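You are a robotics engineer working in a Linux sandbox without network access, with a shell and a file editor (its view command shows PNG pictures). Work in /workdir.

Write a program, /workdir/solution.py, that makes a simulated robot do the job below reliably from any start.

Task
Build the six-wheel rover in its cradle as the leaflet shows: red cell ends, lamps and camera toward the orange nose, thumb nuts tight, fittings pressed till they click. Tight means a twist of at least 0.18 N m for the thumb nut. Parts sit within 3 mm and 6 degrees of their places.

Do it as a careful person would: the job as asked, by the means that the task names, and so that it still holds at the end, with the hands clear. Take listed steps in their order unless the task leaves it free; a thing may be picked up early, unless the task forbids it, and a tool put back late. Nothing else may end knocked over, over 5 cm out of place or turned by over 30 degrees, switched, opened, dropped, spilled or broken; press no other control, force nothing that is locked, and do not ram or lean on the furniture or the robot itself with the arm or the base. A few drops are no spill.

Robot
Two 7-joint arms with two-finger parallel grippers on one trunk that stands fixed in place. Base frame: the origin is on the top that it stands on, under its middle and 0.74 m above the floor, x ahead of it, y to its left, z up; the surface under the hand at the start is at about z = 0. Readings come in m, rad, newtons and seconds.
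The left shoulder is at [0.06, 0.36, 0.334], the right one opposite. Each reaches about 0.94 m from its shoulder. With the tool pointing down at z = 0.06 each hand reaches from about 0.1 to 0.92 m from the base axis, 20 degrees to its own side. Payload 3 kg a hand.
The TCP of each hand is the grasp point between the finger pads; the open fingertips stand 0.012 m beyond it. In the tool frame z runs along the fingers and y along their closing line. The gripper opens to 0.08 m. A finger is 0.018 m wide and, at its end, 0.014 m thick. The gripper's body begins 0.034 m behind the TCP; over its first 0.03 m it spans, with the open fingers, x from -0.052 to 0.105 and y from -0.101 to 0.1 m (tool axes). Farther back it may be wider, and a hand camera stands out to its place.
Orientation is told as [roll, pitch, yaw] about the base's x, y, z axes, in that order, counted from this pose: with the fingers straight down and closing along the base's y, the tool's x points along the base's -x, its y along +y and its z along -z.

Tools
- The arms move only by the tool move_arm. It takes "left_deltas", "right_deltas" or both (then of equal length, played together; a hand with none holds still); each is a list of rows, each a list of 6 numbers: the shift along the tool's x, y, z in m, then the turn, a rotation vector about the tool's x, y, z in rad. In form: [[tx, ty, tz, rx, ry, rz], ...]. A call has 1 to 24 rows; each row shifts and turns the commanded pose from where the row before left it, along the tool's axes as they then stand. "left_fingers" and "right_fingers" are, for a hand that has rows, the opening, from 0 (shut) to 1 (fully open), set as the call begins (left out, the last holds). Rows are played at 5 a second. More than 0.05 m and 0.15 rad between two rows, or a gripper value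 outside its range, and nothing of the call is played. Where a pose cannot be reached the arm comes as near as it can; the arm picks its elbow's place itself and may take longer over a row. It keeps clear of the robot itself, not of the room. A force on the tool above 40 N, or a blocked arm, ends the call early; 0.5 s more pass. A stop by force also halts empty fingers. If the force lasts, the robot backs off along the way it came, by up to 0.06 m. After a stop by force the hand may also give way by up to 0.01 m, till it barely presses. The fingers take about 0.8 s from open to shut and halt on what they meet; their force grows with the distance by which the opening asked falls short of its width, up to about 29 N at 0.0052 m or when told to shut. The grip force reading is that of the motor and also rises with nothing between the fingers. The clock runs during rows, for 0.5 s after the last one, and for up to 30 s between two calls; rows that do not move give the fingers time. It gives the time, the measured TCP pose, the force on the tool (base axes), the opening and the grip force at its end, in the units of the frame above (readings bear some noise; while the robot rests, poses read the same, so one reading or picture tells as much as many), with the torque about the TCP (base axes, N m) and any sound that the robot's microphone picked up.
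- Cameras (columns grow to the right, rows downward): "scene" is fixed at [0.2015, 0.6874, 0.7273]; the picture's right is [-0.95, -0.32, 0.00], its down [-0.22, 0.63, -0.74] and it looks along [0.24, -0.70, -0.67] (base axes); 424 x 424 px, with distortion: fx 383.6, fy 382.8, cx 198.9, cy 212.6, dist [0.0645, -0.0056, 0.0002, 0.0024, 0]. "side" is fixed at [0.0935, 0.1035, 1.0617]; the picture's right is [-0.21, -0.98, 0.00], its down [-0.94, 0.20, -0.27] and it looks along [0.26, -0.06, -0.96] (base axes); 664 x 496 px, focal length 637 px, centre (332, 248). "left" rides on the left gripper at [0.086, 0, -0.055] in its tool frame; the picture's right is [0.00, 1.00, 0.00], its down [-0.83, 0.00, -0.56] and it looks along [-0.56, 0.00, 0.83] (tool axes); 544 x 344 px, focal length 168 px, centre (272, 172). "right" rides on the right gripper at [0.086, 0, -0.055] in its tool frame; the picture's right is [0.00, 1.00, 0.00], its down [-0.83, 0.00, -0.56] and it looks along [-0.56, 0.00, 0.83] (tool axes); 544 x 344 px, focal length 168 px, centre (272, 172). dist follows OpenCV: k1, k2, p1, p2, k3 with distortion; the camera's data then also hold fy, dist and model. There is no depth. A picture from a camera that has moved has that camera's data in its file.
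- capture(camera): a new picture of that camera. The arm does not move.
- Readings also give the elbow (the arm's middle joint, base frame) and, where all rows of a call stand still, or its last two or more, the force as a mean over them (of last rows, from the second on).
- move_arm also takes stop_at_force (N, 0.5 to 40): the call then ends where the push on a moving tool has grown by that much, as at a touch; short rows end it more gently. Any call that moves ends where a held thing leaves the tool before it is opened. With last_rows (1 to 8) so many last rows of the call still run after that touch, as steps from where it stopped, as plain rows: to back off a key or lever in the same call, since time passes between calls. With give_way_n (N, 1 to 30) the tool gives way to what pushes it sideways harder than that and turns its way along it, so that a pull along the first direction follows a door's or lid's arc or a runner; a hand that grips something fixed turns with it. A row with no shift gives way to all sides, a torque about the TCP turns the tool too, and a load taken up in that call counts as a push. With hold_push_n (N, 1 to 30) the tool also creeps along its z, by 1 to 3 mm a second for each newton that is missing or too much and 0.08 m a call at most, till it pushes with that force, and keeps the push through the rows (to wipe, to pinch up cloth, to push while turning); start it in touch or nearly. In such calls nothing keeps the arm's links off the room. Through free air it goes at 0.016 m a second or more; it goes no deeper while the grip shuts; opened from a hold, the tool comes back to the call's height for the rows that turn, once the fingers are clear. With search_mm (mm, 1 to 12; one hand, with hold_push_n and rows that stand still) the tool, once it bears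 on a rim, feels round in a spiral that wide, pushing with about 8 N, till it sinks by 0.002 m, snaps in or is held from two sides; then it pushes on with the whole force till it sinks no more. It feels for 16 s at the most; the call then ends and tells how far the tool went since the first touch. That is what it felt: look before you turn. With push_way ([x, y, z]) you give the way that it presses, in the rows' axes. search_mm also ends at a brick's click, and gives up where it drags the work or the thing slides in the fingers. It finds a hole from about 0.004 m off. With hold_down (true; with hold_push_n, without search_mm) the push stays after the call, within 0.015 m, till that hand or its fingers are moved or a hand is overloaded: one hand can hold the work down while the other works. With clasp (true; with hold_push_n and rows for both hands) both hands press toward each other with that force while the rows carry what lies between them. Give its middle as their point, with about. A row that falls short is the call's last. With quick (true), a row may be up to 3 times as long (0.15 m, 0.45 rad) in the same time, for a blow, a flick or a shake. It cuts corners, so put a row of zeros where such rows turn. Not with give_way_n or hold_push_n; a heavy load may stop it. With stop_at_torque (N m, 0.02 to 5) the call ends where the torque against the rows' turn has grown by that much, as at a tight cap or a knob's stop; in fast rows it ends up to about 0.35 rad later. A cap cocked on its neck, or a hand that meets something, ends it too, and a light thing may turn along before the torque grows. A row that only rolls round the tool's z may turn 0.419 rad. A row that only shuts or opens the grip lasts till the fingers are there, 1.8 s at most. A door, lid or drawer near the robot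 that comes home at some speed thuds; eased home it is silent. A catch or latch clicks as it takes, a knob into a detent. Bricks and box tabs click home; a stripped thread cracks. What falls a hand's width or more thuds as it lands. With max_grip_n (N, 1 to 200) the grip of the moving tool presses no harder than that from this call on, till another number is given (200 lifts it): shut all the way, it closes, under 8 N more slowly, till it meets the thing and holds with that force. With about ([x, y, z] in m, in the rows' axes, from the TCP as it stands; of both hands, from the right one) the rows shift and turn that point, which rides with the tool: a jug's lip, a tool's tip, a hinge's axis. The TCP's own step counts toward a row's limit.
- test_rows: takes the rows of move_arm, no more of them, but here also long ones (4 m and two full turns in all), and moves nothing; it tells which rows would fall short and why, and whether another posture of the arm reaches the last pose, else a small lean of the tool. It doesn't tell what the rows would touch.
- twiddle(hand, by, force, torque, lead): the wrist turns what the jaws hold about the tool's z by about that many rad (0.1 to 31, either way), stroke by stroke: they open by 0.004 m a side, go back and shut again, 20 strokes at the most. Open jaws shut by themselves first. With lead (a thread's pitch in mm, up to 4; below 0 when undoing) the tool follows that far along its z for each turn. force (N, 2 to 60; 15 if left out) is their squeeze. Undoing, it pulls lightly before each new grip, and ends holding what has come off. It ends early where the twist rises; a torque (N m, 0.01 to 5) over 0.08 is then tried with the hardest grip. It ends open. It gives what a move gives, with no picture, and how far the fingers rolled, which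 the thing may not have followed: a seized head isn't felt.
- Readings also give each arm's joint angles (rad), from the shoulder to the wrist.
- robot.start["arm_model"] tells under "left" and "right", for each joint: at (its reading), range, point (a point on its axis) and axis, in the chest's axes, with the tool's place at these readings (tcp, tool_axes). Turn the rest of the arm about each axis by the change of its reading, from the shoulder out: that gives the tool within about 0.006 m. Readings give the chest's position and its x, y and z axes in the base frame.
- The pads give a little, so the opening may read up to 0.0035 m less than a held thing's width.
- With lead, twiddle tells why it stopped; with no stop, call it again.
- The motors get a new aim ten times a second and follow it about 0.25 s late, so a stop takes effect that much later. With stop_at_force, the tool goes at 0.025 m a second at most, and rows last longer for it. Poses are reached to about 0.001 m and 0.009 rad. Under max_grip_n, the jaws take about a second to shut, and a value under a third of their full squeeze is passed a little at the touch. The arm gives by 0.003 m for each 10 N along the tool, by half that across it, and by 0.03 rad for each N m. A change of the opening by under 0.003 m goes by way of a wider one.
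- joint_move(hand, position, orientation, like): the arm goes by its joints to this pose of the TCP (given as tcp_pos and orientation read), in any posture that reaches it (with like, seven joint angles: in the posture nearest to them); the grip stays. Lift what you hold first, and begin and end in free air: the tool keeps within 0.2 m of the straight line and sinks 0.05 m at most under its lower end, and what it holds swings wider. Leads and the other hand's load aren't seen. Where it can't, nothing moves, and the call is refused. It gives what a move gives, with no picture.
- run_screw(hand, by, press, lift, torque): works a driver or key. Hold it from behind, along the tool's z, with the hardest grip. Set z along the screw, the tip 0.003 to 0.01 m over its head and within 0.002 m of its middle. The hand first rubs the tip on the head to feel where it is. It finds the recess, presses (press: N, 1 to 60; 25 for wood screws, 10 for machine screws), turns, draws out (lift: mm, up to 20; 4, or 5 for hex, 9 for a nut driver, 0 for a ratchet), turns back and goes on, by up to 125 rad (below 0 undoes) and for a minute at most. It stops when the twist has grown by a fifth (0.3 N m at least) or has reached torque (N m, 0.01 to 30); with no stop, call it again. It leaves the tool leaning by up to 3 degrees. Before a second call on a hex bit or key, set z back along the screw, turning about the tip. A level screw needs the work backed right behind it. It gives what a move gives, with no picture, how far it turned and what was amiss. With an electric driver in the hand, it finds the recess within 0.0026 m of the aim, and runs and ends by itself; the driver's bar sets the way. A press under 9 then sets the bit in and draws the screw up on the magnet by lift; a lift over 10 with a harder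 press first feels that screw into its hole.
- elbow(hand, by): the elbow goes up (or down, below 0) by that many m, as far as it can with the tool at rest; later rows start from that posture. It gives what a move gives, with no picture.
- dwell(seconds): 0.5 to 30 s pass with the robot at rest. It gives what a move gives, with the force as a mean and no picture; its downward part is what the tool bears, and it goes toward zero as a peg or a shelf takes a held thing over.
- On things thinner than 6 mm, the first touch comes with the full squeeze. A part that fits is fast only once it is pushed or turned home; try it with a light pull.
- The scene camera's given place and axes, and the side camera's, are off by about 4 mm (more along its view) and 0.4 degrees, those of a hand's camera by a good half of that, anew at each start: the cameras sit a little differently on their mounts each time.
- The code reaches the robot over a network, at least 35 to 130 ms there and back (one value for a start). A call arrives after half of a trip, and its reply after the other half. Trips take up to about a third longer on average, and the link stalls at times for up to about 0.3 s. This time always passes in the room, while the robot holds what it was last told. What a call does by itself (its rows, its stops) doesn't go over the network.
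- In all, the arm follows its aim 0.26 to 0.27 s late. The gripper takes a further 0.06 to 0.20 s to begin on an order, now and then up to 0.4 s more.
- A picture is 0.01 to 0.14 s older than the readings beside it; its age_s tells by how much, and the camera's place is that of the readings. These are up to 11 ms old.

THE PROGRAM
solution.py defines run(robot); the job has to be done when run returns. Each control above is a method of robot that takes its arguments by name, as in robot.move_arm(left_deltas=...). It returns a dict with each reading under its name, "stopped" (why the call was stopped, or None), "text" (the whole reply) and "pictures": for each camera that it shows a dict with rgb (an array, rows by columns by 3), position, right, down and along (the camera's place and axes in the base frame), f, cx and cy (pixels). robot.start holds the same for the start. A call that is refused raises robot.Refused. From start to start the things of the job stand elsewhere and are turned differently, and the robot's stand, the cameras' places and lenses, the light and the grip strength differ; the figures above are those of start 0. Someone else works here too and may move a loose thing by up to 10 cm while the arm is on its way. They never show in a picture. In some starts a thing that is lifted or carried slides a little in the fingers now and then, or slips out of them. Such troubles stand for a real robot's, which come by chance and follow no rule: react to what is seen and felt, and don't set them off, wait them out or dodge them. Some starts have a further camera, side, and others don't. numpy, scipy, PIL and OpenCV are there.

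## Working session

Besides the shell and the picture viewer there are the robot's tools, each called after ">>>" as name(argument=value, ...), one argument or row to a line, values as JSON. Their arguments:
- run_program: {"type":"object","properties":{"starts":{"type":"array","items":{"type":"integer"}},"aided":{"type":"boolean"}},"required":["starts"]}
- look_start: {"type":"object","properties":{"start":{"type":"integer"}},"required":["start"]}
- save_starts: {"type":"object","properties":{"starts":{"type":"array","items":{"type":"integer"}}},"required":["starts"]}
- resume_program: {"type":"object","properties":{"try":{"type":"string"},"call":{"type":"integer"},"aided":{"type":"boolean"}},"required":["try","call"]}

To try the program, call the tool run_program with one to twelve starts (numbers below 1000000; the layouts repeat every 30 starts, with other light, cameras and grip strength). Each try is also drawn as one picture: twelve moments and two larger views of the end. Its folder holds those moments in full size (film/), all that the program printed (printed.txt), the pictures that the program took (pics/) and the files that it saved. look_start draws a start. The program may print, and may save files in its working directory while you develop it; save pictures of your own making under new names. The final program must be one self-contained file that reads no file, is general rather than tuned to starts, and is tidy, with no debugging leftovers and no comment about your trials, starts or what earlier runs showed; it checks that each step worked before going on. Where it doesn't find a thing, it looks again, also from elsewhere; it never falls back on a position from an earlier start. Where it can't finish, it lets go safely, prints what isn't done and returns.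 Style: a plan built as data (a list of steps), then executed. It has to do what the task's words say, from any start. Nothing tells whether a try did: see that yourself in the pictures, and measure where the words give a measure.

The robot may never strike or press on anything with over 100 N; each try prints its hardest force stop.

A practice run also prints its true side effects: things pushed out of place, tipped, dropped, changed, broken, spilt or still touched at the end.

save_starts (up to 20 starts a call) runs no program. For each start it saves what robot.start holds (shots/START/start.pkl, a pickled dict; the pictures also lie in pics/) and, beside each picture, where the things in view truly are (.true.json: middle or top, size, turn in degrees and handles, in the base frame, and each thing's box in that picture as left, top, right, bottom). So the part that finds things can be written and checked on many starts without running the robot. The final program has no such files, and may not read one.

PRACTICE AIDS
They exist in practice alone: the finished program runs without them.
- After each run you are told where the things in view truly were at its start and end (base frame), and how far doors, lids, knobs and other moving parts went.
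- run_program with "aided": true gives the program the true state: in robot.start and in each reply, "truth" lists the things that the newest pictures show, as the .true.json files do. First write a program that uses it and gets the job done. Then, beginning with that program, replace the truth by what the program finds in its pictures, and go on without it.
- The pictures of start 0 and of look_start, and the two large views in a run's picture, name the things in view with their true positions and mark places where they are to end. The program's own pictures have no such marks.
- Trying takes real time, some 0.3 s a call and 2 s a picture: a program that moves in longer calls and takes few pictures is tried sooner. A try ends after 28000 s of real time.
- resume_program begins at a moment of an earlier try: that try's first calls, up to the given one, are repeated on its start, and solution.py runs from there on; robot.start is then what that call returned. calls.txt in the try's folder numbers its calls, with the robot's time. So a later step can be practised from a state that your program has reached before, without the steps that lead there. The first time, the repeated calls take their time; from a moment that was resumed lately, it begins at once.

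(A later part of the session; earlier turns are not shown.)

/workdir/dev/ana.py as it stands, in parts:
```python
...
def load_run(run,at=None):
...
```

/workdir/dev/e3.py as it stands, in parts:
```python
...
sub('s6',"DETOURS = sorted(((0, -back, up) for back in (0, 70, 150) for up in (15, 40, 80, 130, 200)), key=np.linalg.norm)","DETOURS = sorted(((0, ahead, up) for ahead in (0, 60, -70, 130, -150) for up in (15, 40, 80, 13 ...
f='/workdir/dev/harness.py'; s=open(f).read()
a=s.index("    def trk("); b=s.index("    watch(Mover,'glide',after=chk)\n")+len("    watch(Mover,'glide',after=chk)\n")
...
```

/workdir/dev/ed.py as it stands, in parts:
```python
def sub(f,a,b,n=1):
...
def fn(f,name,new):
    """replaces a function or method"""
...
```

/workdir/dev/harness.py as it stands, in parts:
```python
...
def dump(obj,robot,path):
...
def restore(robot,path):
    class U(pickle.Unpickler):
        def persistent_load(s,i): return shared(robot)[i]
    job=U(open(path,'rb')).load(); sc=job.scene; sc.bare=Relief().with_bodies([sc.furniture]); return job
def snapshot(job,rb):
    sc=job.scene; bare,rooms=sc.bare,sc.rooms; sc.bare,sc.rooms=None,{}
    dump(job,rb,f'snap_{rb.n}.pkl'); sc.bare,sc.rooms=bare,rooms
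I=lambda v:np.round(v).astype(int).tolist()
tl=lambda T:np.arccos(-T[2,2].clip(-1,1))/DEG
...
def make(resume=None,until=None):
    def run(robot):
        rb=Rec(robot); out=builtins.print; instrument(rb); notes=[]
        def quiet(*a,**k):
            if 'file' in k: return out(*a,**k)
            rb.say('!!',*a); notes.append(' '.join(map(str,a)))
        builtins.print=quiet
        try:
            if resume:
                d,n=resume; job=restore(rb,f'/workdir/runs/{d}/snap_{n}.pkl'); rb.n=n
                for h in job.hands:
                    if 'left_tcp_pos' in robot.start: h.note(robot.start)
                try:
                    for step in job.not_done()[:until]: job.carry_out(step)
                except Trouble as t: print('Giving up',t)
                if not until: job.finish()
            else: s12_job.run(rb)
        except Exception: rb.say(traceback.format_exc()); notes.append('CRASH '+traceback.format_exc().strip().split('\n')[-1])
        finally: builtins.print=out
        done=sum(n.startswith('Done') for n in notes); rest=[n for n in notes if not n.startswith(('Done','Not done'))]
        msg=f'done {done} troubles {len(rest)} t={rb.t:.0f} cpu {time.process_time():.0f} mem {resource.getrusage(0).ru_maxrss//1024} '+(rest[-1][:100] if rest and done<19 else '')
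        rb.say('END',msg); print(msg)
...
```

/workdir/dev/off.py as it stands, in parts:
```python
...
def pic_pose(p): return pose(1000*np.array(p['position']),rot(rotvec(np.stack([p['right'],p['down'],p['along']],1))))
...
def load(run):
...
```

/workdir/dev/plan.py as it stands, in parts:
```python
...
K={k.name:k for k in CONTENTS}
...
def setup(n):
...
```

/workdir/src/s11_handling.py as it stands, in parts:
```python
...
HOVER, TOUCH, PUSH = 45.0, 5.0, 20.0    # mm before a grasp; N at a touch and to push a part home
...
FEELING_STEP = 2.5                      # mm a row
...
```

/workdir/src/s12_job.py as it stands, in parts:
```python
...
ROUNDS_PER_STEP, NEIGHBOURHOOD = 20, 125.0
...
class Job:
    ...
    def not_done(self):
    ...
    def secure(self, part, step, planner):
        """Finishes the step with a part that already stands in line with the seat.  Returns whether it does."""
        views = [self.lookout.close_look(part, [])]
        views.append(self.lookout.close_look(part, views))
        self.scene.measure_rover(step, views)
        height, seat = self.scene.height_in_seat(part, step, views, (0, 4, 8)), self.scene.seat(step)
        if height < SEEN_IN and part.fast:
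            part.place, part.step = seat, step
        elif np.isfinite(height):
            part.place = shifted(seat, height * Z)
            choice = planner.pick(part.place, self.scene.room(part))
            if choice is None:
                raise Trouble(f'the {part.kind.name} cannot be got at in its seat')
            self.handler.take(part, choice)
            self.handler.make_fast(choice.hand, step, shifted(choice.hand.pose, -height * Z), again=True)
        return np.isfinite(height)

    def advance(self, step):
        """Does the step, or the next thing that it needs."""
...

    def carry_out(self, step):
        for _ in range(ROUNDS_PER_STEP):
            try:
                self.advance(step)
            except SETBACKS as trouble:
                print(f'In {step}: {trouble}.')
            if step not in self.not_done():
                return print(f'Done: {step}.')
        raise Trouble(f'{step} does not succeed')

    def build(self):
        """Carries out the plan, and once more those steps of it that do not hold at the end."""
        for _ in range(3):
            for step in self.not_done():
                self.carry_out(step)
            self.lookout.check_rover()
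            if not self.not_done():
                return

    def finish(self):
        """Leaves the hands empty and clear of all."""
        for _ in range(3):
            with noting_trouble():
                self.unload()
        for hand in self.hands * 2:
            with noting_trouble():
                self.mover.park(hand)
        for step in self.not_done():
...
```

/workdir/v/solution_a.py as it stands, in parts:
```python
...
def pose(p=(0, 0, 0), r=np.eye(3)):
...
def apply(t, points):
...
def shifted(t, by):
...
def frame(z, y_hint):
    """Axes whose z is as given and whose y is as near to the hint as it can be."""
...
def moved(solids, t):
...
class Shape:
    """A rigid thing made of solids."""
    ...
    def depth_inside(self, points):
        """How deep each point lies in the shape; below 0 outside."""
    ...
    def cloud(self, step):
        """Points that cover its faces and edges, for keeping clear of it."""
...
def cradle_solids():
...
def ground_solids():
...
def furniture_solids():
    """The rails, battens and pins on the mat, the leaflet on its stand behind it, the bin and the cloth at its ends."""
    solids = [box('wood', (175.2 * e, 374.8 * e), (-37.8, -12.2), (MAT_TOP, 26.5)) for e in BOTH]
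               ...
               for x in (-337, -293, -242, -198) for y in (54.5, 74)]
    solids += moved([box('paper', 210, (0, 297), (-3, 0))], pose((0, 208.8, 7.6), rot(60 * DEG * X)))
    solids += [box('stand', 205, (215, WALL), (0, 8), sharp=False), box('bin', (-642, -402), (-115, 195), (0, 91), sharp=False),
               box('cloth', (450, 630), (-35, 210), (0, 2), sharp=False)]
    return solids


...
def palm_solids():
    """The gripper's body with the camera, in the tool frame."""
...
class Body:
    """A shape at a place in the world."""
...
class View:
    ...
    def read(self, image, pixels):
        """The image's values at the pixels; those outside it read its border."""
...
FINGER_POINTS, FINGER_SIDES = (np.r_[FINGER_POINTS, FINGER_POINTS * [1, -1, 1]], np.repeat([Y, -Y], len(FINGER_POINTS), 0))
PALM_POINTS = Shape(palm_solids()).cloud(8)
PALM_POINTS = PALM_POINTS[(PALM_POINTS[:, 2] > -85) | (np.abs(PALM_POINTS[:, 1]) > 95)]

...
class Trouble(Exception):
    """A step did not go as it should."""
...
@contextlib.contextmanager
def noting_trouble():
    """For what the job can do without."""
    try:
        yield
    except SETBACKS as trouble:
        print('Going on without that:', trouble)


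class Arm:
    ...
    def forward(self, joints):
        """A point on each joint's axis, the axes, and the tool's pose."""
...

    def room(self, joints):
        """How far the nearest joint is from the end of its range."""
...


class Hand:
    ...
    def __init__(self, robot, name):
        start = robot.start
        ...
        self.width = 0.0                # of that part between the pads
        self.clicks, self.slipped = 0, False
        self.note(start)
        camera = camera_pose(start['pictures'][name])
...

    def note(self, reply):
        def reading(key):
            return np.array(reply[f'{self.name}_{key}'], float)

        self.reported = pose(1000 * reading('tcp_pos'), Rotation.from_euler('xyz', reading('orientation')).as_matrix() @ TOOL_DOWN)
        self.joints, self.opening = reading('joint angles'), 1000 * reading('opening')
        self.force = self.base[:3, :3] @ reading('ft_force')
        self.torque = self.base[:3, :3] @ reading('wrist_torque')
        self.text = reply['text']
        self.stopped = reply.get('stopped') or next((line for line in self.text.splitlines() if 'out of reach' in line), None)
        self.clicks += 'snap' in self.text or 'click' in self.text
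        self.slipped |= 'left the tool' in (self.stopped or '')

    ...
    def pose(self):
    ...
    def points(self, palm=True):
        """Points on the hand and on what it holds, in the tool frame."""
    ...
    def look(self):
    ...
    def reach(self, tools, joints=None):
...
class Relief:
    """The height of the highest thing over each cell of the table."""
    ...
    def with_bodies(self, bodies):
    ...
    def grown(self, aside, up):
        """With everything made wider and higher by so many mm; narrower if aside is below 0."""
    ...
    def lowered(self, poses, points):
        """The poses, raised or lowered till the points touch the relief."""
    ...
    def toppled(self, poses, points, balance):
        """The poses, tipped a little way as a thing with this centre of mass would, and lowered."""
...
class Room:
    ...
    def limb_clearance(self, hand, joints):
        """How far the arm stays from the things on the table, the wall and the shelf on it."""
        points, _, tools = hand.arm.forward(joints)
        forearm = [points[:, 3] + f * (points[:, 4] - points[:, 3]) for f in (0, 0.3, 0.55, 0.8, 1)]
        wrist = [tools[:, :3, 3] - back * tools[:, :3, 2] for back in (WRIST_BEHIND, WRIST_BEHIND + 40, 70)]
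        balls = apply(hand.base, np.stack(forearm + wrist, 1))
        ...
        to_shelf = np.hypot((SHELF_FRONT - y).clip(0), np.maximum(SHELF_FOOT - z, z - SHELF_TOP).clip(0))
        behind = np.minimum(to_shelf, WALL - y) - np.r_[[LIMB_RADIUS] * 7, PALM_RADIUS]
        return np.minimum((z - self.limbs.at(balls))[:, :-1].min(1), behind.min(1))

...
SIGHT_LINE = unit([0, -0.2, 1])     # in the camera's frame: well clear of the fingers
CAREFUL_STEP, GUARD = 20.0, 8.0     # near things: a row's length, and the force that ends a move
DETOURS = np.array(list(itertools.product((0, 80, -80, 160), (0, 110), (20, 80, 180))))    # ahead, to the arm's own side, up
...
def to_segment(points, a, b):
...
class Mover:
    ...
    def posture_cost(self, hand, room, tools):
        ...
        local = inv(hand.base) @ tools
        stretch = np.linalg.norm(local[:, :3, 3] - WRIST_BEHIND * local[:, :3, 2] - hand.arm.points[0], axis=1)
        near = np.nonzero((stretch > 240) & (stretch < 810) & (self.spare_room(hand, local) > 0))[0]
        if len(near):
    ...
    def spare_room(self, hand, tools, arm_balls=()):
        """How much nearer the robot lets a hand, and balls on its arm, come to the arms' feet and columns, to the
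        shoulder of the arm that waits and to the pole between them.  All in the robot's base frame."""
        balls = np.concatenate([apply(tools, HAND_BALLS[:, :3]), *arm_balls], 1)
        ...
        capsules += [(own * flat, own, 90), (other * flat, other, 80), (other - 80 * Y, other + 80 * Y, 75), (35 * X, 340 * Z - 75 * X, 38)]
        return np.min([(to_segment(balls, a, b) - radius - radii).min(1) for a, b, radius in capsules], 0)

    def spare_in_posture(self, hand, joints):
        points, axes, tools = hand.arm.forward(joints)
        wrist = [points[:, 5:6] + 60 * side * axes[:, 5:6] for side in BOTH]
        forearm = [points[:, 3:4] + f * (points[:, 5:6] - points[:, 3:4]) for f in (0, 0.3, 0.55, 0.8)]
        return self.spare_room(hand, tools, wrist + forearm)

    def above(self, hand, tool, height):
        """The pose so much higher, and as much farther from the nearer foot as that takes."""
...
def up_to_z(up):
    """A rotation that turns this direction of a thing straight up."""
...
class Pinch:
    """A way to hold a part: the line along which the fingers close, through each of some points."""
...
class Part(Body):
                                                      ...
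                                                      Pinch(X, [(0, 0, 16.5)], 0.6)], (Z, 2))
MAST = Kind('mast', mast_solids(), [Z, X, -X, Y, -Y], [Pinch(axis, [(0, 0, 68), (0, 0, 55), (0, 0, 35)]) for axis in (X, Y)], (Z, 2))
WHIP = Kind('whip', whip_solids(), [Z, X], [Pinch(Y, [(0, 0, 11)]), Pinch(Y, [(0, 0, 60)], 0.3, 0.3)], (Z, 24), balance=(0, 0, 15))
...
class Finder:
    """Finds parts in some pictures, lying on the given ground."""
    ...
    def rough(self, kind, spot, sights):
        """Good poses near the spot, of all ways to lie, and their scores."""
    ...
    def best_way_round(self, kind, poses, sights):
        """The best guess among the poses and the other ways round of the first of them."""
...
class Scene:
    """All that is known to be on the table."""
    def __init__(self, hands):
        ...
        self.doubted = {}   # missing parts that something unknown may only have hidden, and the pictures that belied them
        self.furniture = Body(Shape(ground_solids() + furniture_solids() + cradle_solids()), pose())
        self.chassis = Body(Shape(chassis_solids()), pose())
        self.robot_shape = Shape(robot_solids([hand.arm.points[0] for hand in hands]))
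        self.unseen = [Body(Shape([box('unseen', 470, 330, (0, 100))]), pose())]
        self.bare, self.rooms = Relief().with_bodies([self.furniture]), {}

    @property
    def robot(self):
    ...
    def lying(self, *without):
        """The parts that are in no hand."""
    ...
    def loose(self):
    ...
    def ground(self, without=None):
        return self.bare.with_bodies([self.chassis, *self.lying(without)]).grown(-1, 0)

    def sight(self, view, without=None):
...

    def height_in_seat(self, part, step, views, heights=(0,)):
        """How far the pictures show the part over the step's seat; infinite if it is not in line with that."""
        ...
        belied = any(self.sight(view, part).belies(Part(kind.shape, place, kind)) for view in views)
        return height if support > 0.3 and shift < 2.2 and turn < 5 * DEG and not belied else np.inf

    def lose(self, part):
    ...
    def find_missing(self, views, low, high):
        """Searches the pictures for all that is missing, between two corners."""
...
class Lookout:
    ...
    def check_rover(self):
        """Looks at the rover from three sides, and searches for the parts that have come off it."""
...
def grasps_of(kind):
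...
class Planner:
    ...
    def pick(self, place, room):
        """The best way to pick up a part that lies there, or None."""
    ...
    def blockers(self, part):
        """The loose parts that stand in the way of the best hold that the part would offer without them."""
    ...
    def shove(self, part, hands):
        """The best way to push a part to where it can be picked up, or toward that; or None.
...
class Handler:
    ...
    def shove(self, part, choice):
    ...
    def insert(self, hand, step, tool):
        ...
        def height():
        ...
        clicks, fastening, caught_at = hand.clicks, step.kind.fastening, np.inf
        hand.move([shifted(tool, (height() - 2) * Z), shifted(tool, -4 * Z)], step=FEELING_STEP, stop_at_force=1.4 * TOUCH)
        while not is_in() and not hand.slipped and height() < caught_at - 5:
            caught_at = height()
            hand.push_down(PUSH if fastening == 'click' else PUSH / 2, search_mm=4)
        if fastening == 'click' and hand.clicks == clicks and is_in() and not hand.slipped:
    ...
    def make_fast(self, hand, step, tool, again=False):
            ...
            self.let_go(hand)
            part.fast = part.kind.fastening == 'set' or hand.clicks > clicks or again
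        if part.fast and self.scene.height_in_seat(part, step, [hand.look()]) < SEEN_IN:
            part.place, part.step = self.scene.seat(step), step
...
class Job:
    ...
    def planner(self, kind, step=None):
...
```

```bash
cd /workdir/dev; python - <<'E'
from plan import *
job=setup(1); h=job.hands[0]; mv=job.mover
j=json.load(open('/workdir/runs/036_start1/pics/524_left.json'))
T=h.base@pic_pose(j)@inv(h.mount); print((inv(h.base)@T).round(2))
print(h.arm.low,h.arm.high)
for dz in (-20,0,30,60,90,120):
    t=mv.above(h,T,dz) if dz>0 else shifted(T,dz*Z)
    q,ok=h.reach(t[None]); loc=inv(h.base)@t
    pts=h.arm.forward(q)[0][0]
    print(dz,loc[:3,3].round(0),q[0],ok,mv.spare_in_posture(h,q).round(0),mv.spare_room(h,loc[None]).round(0),np.linalg.norm(pts[5]-pts[0]).round(0),pts[5].round(0))
E
grep -h "near the robot's body\|meet the robot\|at its end" ../runs/03[0-7]*/log.txt | grep "^#" | cut -c1-250 | head -20
```

```text
[[  0.66   0.     0.75 185.74]
 [ -0.    -1.     0.   138.41]
 [  0.75  -0.    -0.66  39.8 ]
 [  0.     0.     0.     1.  ]]
[-2.86 -1.73 -2.86  0.1  -2.86 -0.58 -3.65] [2.86 1.73 2.86 3.04 2.86 3.12 2.08]
-20 [186. 138.  20.] [ 1.45  0.31  0.    2.9  -1.74  0.86  0.08] [ True] [28.] [30.] 257.0 [ 87. 130. 222.]
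0 [186. 138.  40.] [ 1.45  0.21 -0.    2.94 -1.69  0.86  0.01] [ True] [20.] [30.] 243.0 [ 87. 137. 242.]
30 [186. 138.  70.] [ 1.46  0.04 -0.01  2.99 -1.61  0.85 -0.13] [False] [16.] [30.] 229.0 [ 88. 141. 273.]
60 [186. 138. 100.] [ 1.56 -0.13 -0.12  2.99 -1.51  0.87 -0.28] [False] [25.] [32.] 229.0 [ 88. 134. 313.]
90 [186. 138. 130.] [ 2.2  -0.44 -0.8   2.99 -1.51  1.16 -0.43] [False] [30.] [38.] 229.0 [ 95. 135. 355.]
120 [186. 138. 160.] [ 2.4  -0.86 -1.04  2.99 -1.56  1.57 -0.55] [False] [30.] [50.] 229.0 [108. 143. 387.]
#265 t=417.8 move_arm right=2 stop_at_force=5.0 -> [69.7, 57.2, 47.8] F [-0.2, -0.1, 0.7] op 38.1 right hand out of reach, approached as far as the arm can: row 2 (row 2: the arm would meet the robot's body; short by 0.007 m and 0.0 rad)
#319 t=522.9 move_arm right=6 -> [116.9, -85.2, 109.4] F [-0.2, 0.7, -0.2] op 23.4 right hand out of reach, approached as far as the arm can: row 3 (row 3: joint 4 at its end (1 is at the shoulder); short by 0.005 m and 0.0 rad)
#243 t=450.0 move_arm left=1 stop_at_force=16.0 -> [89.1, 222.7, 25.5] F [-0.5, -0.4, 0.1] op 64.0 left hand out of reach, approached as far as the arm can: row 1 (row 1: the arm would meet the robot's body; short by 0.016 m and 0.0 rad)
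#244 t=452.4 move_arm left=2 stop_at_force=8.0 -> [89.2, 222.7, 25.4] F [-0.9, 0.2, -0.5] op 64.0 left hand out of reach, approached as far as the arm can: row 1 (row 1: the arm would meet the robot's body; short by 0.034 m and 0.0 rad)
#246 t=456.3 move_arm left=2 stop_at_force=8.0 -> [89.2, 222.7, 25.4] F [0.2, 0.3, -0.3] op 64.0 left hand out of reach, approached as far as the arm can: row 1 (row 1: the arm would meet the robot's body; short by 0.034 m and 0.0 rad)
#248 t=461.3 move_arm left=2 stop_at_force=8.0 -> [89.2, 222.7, 25.4] F [-0.7, 0.5, -0.8] op 64.0 left hand out of reach, approached as far as the arm can: row 1 (row 1: the arm would meet the robot's body; short by 0.034 m and 0.0 rad)
#250 t=466.5 move_arm left=2 stop_at_force=8.0 -> [89.2, 222.7, 25.4] F [1.0, -0.1, -0.2] op 64.0 left hand out of reach, approached as far as the arm can: row 1 (row 1: the arm would meet the robot's body; short by 0.035 m and 0.0 rad)
#252 t=471.9 move_arm left=2 stop_at_force=8.0 -> [89.2, 222.7, 25.4] F [-0.5, -0.5, -0.4] op 64.0 left hand out of reach, approached as far as the arm can: row 1 (row 1: the arm would meet the robot's body; short by 0.034 m and 0.0 rad)
#254 t=477.3 move_arm left=2 stop_at_force=8.0 -> [89.2, 222.7, 25.4] F [1.5, 0.6, -0.1] op 64.0 left hand out of reach, approached as far as the arm can: row 1 (row 1: the arm would meet the robot's body; short by 0.036 m and 0.0 rad)
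#256 t=482.7 move_arm left=2 stop_at_force=8.0 -> [89.2, 222.7, 25.4] F [0.5, 0.1, 0.1] op 64.0 left hand out of reach, approached as far as the arm can: row 1 (row 1: the arm would meet the robot's body; short by 0.036 m and 0.0 rad)
#258 t=487.9 move_arm left=2 stop_at_force=8.0 -> [89.2, 222.7, 25.4] F [0.4, 0.2, -0.3] op 64.0 left hand out of reach, approached as far as the arm can: row 1 (row 1: the arm would meet the robot's body; short by 0.033 m and 0.0 rad)
#260 t=493.1 move_arm left=2 stop_at_force=8.0 -> [89.2, 222.7, 25.4] F [0.9, -0.6, 0.0] op 64.0 left hand out of reach, approached as far as the arm can: row 1 (row 1: the arm would meet the robot's body; short by 0.036 m and 0.0 rad)
#262 t=498.5 move_arm left=2 stop_at_force=8.0 -> [89.2, 222.7, 25.4] F [0.2, -0.3, -1.2] op 64.0 left hand out of reach, approached as far as the arm can: row 1 (row 1: the arm would meet the robot's body; short by 0.035 m and 0.0 rad)
#264 t=503.1 move_arm left=2 stop_at_force=8.0 -> [89.2, 222.7, 25.4] F [0.2, 0.7, -0.9] op 64.0 left hand out of reach, approached as far as the arm can: row 1 (row 1: the arm would meet the robot's body; short by 0.035 m and 0.0 rad)
#266 t=509.2 move_arm left=2 stop_at_force=8.0 -> [89.2, 222.7, 25.4] F [0.0, 0.6, -0.2] op 64.0 left hand out of reach, approached as far as the arm can: row 1 (row 1: the arm would meet the robot's body; short by 0.032 m and 0.0 rad)
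#268 t=515.0 move_arm left=2 stop_at_force=8.0 -> [89.2, 222.7, 25.4] F [0.4, -0.1, -0.5] op 64.0 left hand out of reach, approached as far as the arm can: row 1 (row 1: the arm would meet the robot's body; short by 0.034 m and 0.0 rad)
#270 t=516.8 move_arm left=2 stop_at_force=8.0 -> [89.2, 222.7, 25.4] F [0.2, 0.3, -0.2] op 64.0 left hand out of reach, approached as far as the arm can: row 1 (row 1: the arm would meet the robot's body; short by 0.033 m and 0.0 rad)
#6 test left hand would fall short: row 11, 12, 13, 14, 15, 16, 17, 18, 19, 20, 21, 22, 23 (row 11: the arm would meet the robot's body; short by 0.009 m and 0.0 rad; no clear posture reaches the last pose fr
#7 test left hand would fall short: row 11, 12, 13, 14, 15, 16, 17, 18, 19, 20, 21, 22, 23 (row 11: the arm would meet the robot's body; short by 0.007 m and 0.0 rad; no clear posture reaches the last pose fr
#8 test left hand would fall short: row 14, 15, 16, 17, 18, 19, 20, 21, 22, 23 (row 14: the arm would meet the robot's body; short by 0.008 m and 0.0 rad; no clear posture reaches the last pose from here)
```

```bash
cd /workdir/dev; cat ed.py; python - <<'E'
from ed import *
sub('s2','''    solids += moved([box('paper', 210, (0, 297), (-3, 0))], pose((0, 208.8, 7.6), rot(60 * DEG * X)))
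    solids += [box('stand', 205, (215, WALL), (0, 8), sharp=False), box('bin', (-642, -402), (-115, 195), (0, 91), sharp=False),
               box('cloth', (450, 630), (-35, 210), (0, 2), sharp=False)]
    return solids
''','''    solids += [box('stand', 210, (209, 398), (0, 4), sharp=False), box('stand', 140, (300, 380), (4, 150), sharp=False),
               box('bin', (-642, -402), (-115, 195), (0, 91), sharp=False), box('cloth', (450, 630), (-35, 210), (0, 2), sharp=False)]
    return solids + leaflet_solids(140)


def leaflet_solids(half_width=210):
    """The leaflet's board; its ends overhang the stand."""
    return moved([box('paper', half_width, (0, 297), (-3, 0))], pose((0, 208.8, 7.6), rot(60 * DEG * X)))
''')
sub('s9','''        self.furniture = Body(Shape(ground_solids() + furniture_solids() + cradle_solids()), pose())
''','''        supports = ground_solids() + furniture_solids() + cradle_solids()
        self.furniture = Body(Shape(supports + leaflet_solids()), pose())
''')
sub('s9','''        self.bare, self.rooms = Relief().with_bodies([self.furniture]), {}
''','''        self.floor, self.bare = (Relief().with_bodies([body]) for body in (Body(Shape(supports), pose()), self.furniture))
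        self.rooms = {}
''')
sub('s9','''        return self.bare.with_bodies([self.chassis, *self.lying(without)]).grown(-1, 0)''','''        return self.floor.with_bodies([self.chassis, *self.lying(without)]).grown(-1, 0)''')
sub('s4','PALM_POINTS = Shape(palm_solids()).cloud(8)\nPALM_POINTS = PALM_POINTS[(PALM_POINTS[:, 2] > -85) | (np.abs(PALM_POINTS[:, 1]) > 95)]',
 'PALM_POINTS = Shape(palm_solids()).cloud(6)\nPALM_POINTS = PALM_POINTS[(PALM_POINTS[:, 2] > -85) | (np.abs(PALM_POINTS[:, 1]) > 95)]')
sub('s5','''        points, _, tools = hand.arm.forward(joints)
        forearm = [points[:, 3] + f * (points[:, 4] - points[:, 3]) for f in (0, 0.3, 0.55, 0.8, 1)]
''','''        points, axes, tools = hand.arm.forward(joints)
        forearm = [points[:, 3] + along * (points[:, 4] - points[:, 3]) + bulge * axes[:, 5]
                   for along, bulge in ((0, 0), (0.3, 0), (0.55, 15), (0.8, 45), (1, 58), (1, 0))]
''')
sub('s5','np.r_[[LIMB_RADIUS] * 7, PALM_RADIUS]','np.r_[[LIMB_RADIUS] * 8, PALM_RADIUS]')
sub('s7',"[Pinch(axis, [(0, 0, 68), (0, 0, 55), (0, 0, 35)]) for axis in (X, Y)]","[Pinch(axis, [(0, 0, 54), (0, 0, 44), (0, 0, 30)]) for axis in (X, Y)]")
sub('s6','''        near = np.nonzero((stretch > 240) & (stretch < 810) & (self.spare_room(hand, local) > 0))[0]''','''        near = np.nonzero((stretch < LONGEST_STRETCH) & (self.spare_room(hand, local) > 0))[0]''')
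sub('s6','''        stretch = np.linalg.norm(local[:, :3, 3] - WRIST_BEHIND * local[:, :3, 2] - hand.arm.points[0], axis=1)
        near = np.nonzero((stretch <''','''        near = np.nonzero((hand.arm.stretch(local) <''')
sub('s6','''        """How much nearer the robot lets a hand, and balls on its arm, come to the arms' feet and columns, to the
        shoulder of the arm that waits and to the pole between them.  All in the robot's base frame."""''','''        """How much nearer the robot lets a hand, and balls on its arm, come to the arms' feet, columns and
        shoulders and to the pole between them.  All in the robot's base frame."""''')
sub('s6','''        return np.min([(to_segment(balls, a, b) - radius - radii).min(1) for a, b, radius in capsules], 0)''',
'''        spares = [(to_segment(balls, a, b) - radius - radii).min(1) for a, b, radius in capsules]
        return np.min(spares + [hand.arm.stretch(tools) - SHORTEST_STRETCH], 0)''')
sub('s6','''CAREFUL_STEP, GUARD =''','''SHORTEST_STRETCH, LONGEST_STRETCH = 240.0, 810.0
CAREFUL_STEP, GUARD =''')
sub('s4','''    def room(self, joints):''','''    def stretch(self, tools):
        """How far the wrist is from the shoulder at these poses."""
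        return np.linalg.norm(tools[:, :3, 3] - WRIST_BEHIND * tools[:, :3, 2] - self.points[0], axis=1)

    def room(self, joints):''')
E
python - <<'E'
import sys; sys.path[:0]=['/workdir/src']
from s12_job import *
print(len(PALM_POINTS))
g=grasps_of(MAST); up=g.tools[:,2,2]<-0.99; print(np.unique(g.tools[up,2,3].round(0)), len(g.tools))
E
grep -n "PALM_POINTS" /workdir/src/*.py | cut -c1-170
```

```text
def sub(f,a,b,n=1):
    f='/workdir/src/'+[x for x in __import__('os').listdir('/workdir/src') if x.startswith(f+'_') and x.endswith('.py')][0]
    s=open(f).read(); assert s.count(a)==n,(f,a,s.count(a)); open(f,'w').write(s.replace(a,b))
def fn(f,name,new):
    """replaces a function or method"""
    import re
    f='/workdir/src/'+[x for x in __import__('os').listdir('/workdir/src') if x.startswith(f+'_') and x.endswith('.py')][0]
    s=open(f).read(); m=list(re.finditer(r'^( *)def '+name+r'\(',s,re.M)); assert len(m)==1,(name,len(m)); m=m[0]
    e=re.compile(r'\n\n+(?= {0,%d}\S)|\n*\Z'%len(m.group(1))).search(s,m.end())
    open(f,'w').write(s[:m.start()]+new.strip('\n')+s[e.start():] if new.strip() else s[:m.start()].rstrip('\n')+s[e.start():])
1170
[60. 63.] 872
/workdir/src/s10_planning.py:279:        points = np.r_[finger_points(choice.width, choice.width + 5), PALM_POINTS]
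/workdir/src/s10_planning.py:321:            for relief, chosen in ((room.easy, PALM_POINTS[::13]), (room.easy, PALM_POINTS), (room.tight, points)):
/workdir/src/s4_arm.py:12:PALM_POINTS = Shape(palm_solids()).cloud(6)
/workdir/src/s4_arm.py:13:PALM_POINTS = PALM_POINTS[(PALM_POINTS[:, 2] > -85) | (np.abs(PALM_POINTS[:, 1]) > 95)]
/workdir/src/s4_arm.py:147:        return np.concatenate([finger_points(self.opening, self.opening)] + load + [PALM_POINTS] * palm)
/workdir/src/s5_room.py:111:                left = left[self.tight.clearance(tools[left] @ pose(-back * Z), PALM_POINTS[::every]) > 0]
/workdir/src/s5_room.py:113:                          + 0.3 * (-self.wide.clearance(tools[left], PALM_POINTS) / 20).clip(0, 1)
/workdir/src/s5_room.py:114:                          + 0.9 * (-self.easy.clearance(tools[left], PALM_POINTS) / 2).clip(0, 1))
```

```bash
cd /workdir/dev; grep -h -o "heard: [a-z, ]*" ../runs/0*/log.txt | sort | uniq -c; head -20 ../src/s1_geometry.py | grep import; python - <<'E'
from ed import *
sub('s4','''        self.stopped = reply.get('stopped') or next((line for line in self.text.splitlines() if 'out of reach' in line), None)
        self.clicks += 'snap' in self.text or 'click' in self.text
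''','''        self.stopped = reply.get('stopped') or line_with('out of reach')
        heard = line_with('heard:')
        self.clicks += heard.count('snap') + heard.count('click') - heard.count('pop')
''')
sub('s4','''            return np.array(reply[f'{self.name}_{key}'], float)

''','''            return np.array(reply[f'{self.name}_{key}'], float)

        def line_with(words):
            return next((line for line in reply['text'].splitlines() if words in line), '')

''')
sub('s4',"'left the tool' in (self.stopped or '')","'left the tool' in self.stopped")
sub('s4',"        self.clicks, self.slipped = 0, False\n","        self.clicks, self.slipped = 0, False    # fittings heard to go home, less those heard to come out\n")
sub('s9','''    def height_in_seat(self, part, step, views, heights=(0,)):''','''    def height_in_seat(self, part, step, views, heights, least_support):''')
sub('s9',"return height if support > 0.3 and","return height if support > least_support and")
sub('s11',"self.scene.height_in_seat(part, step, [hand.look()])","self.scene.height_in_seat(part, step, [hand.look()], [0], 0.4)")
sub('s12',"self.scene.height_in_seat(part, step, views, (0, 4, 8))","self.scene.height_in_seat(part, step, views, (0, 4, 8), 0.5)")
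sub('s11',"or hand.clicks > clicks or again","or hand.clicks + again > clicks")
sub('s11','''step=FEELING_STEP, stop_at_force=1.4 * TOUCH)
''','''step=FEELING_STEP, stop_at_force=1.4 * TOUCH)
        if height() < -3 and not hand.stopped and hand.clicks == clicks:
            return False
''')
fn('s12','carry_out','')
fn('s12','build','''
    def build(self):
        """Carries out the plan.  If a step drags on, and at the end, the rover is checked, and what has come off is built in again."""
        rounds = dict.fromkeys(PLAN, 0)
        while self.not_done():
            step = self.not_done()[0]
            rounds[step] += 1
            if rounds[step] > ROUNDS_PER_STEP:
                raise Trouble(f'{step} does not succeed')
            with noting_trouble(f'In {step}:'):
                self.advance(step)
            if step not in self.not_done():
                print(f'Done: {step}.')
            if not self.not_done() or rounds[step] % 7 == 0:
                with noting_trouble():
                    self.lookout.check_rover()
''')
sub('s4','''def noting_trouble():
    """For what the job can do without."""''','''def noting_trouble(note='Going on without that:'):
    """For what the job can do without, or try again."""''')
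sub('s4',"print('Going on without that:', trouble)","print(note, f'{trouble}.')")
s=open('harness.py').read()
s=s.replace('''                try:
                    for step in job.not_done()[:until]: job.carry_out(step)
''','''                if until: del PLAN[len(PLAN)-len(job.not_done())+until:]
                try: job.build()
''')
s=s.replace("sc=job.scene; sc.bare=Relief().with_bodies([sc.furniture]); return job","sc=job.scene; new=Scene(job.hands); sc.bare,sc.floor,sc.furniture=new.bare,new.floor,new.furniture; return job")
s=s.replace("bare,rooms=sc.bare,sc.rooms; sc.bare,sc.rooms=None,{}","bare,floor,rooms=sc.bare,sc.floor,sc.rooms; sc.bare,sc.floor,sc.rooms=None,None,{}").replace("; sc.bare,sc.rooms=bare,rooms","; sc.bare,sc.floor,sc.rooms=bare,floor,rooms")
open('harness.py','w').write(s)
E
sed -n '/def advance/,$p' ../src/s12_job.py | sed -n 22,50p
```

```text
      3 heard: pop
      1 heard: pop 
      1 heard: pop, pop
     12 heard: snap
    364 heard: snap 
      1 heard: thud
      1 heard: thud, thud
import contextlib
import functools
import heapq
import itertools
from dataclasses import dataclass
import cv2
import numpy as np
from scipy import linalg, ndimage
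from scipy.spatial.transform import Rotation
            if choice:
                self.handler.put_down(hand, choice)

    def build(self):
        """Carries out the plan.  If a step drags on, and at the end, the rover is checked, and what has come off is built in again."""
        rounds = dict.fromkeys(PLAN, 0)
        while self.not_done():
            step = self.not_done()[0]
            rounds[step] += 1
            if rounds[step] > ROUNDS_PER_STEP:
                raise Trouble(f'{step} does not succeed')
            with noting_trouble(f'In {step}:'):
                self.advance(step)
            if step not in self.not_done():
                print(f'Done: {step}.')
            if not self.not_done() or rounds[step] % 7 == 0:
                with noting_trouble():
                    self.lookout.check_rover()

    def finish(self):
        """Leaves the hands empty and clear of all."""
        for _ in range(3):
            with noting_trouble():
                self.unload()
        for hand in self.hands * 2:
            with noting_trouble():
                self.mover.park(hand)
        for step in self.not_done():
            print(f'Not done: {step}.')
```

```bash
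cd /workdir/dev; python - <<'E'
from ana import *
# start 21: the cell by the stand
job,view,pics,C=load_run('037_start21',103); sc=job.scene
p=[p for p in sc.loose() if p.kind is CELL][0]
V=[view(k) for k in (106,109)]
f=Finder([sc.sight(v,p) for v in V],sc.ground(p))
g=f.best_way_round(CELL,np.r_[[p.place],f.rough(CELL,apply(p.place,CELL.marker),f.sights)[0]],f.sights)
print(apply(g.place,CELL.middle),g.place[:3,0],g.match,g.support); p.place=g.place
pl=job.planner(CELL,PLAN[1])
for k in range(4):
    c=pl.pick(p.place,sc.room(p))
    if c: print('pick',c.cost,c.hand.name,tl(c.tool),c.width); break
    print('blockers',[b.kind.name for b in pl.blockers(p)])
    t=time.time(); c=pl.shove(p,job.hands)
    if not c: print('none'); break
    print('shove',c.cost,c.hand.name,tl(c.tool),c.stroke,time.time()-t); p.place=c.place; print(p.middle,p.place[:3,0])
# start 0: the wheel by the stand
job,view,pics,C=load_run('037_start0',306); sc=job.scene
for h in job.hands:
    if h.load: sc.lose(h.load); h.load=None
V=[view(k) for k in (309,311,313)]
sc.find_missing(V,np.array([-480,30]),np.array([-140,368])); print(sc.missing, sc.parts[-1].middle)
p=sc.parts[-1]; pl=job.planner(p.kind,job.not_done()[0])
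for k in range(4):
    c=pl.pick(p.place,sc.room(p))
    if c: print('pick',c.cost,c.hand.name,tl(c.tool),c.width); break
    print('blockers',[b.kind.name for b in pl.blockers(p)])
    t=time.time(); c=pl.shove(p,job.hands)
    if not c: print('none'); break
    print('shove',c.cost,c.hand.name,tl(c.tool),c.stroke,time.time()-t); p.place=c.place; print(p.middle,p.place[:3,0])
E
```

```text
[-237.18  261.98    8.96] [-0.72  0.69  0.  ] 1.0 0.8723875484417751
blockers []
shove 3.150451620315764 left 32.99999999999999 [-9.18 22.17  0.  ] 3.3255715370178223
[-245.95  294.1     8.97] [-0.45  0.89  0.  ]
pick 2.642448864750934 left 26.175342736339537 64.0
[] [-219.56  359.3    28.19]
blockers []
none
```

```bash
cd /workdir/dev; cat > dead.py <<'E'
"""dead.py OUT kinds [seed]: from where can a part be fetched back?"""
from plan import *
def trial(job,kind,place,step,maxn=5):
    sc=job.scene; p=Part(kind.shape,place,kind); sc.parts.append(p); out=''
    try:
        pl=job.planner(kind,step)
        for k in range(maxn):
            c=pl.pick(p.place,sc.room(p))
            if c: return k,c.cost
            c=pl.shove(p,job.hands)
            if c is None:
                h=job.hands[0]; g=grasps_of(MAST); i=np.argmin(np.abs(g.tools[:,2,3]-63)+100*(1+g.tools[:,2,2]))
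                for h in job.hands:
                    h.load,h.held,h.width,h.opening=Part(MAST.shape,pose(),MAST),inv(g.tools[i]),11.4,11.4
                    c=pl.shove(p,[h]); h.load=None
                    if c: break
            if c is None: return -1-k,0
            p.place=c.place
        return -9,0
    finally: sc.parts.remove(p)
def stage(n):
    job=setup(n); job.scene.parts=[]; return job
def resting(job,kind,xy,rng):
    G=job.scene.ground(); up=kind.rests[rng.integers(len(kind.rests))]
    R=rot(Z*rng.uniform(0,7))@up_to_z(up); T=G.lowered(pose(np.r_[xy,0]-R@kind.middle,R)[None],kind.feet)
    for _ in range(2): T=G.toppled(T,kind.feet,kind.balance)
    return T[0]
if __name__=='__main__':
    rng=np.random.default_rng(int(sys.argv[3]) if len(sys.argv)>3 else 0); kinds=[K[k] for k in sys.argv[2].split(',')]
    jobs={n:stage(n) for n in (0,1,16,2)}; f=open(sys.argv[1],'ab')
    while True:
        n=rng.choice(list(jobs)); job=jobs[n]; kind=kinds[rng.integers(len(kinds))]; xy=rng.uniform((-620,-400),(620,425))
        if abs(xy[0])<380 and -125<xy[1]<170: continue
        T=resting(job,kind,xy,rng); P=apply(T,kind.cloud)
        if P[:,2].min()>12 or P[:,1].max()>WALL or job.scene.robot.shape.depth_inside(apply(inv(job.scene.robot.place),P)).max()>0: continue
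        r=trial(job,kind,T,next(s for s in PLAN if s.kind is kind) if kind in (CELL,BLUE_WHEEL,LAMP_BAR,BUMPER) else None)
        pickle.dump((n,kind.name,T,r),f); f.flush()
E
rm -f ../v/dead1.pkl; (timeout 2400 python dead.py ../v/dead1.pkl "cell,blue wheel,blue wheel,thumb nut,canister,lamp bar" > ../v/dead1.log 2>&1 &) ; sleep 45; cat ../v/dead1.log; ls -la ../v/dead1.pkl
```

```text
-rw-r--r-- 1 agent agent 4175 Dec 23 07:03 ../v/dead1.pkl
```

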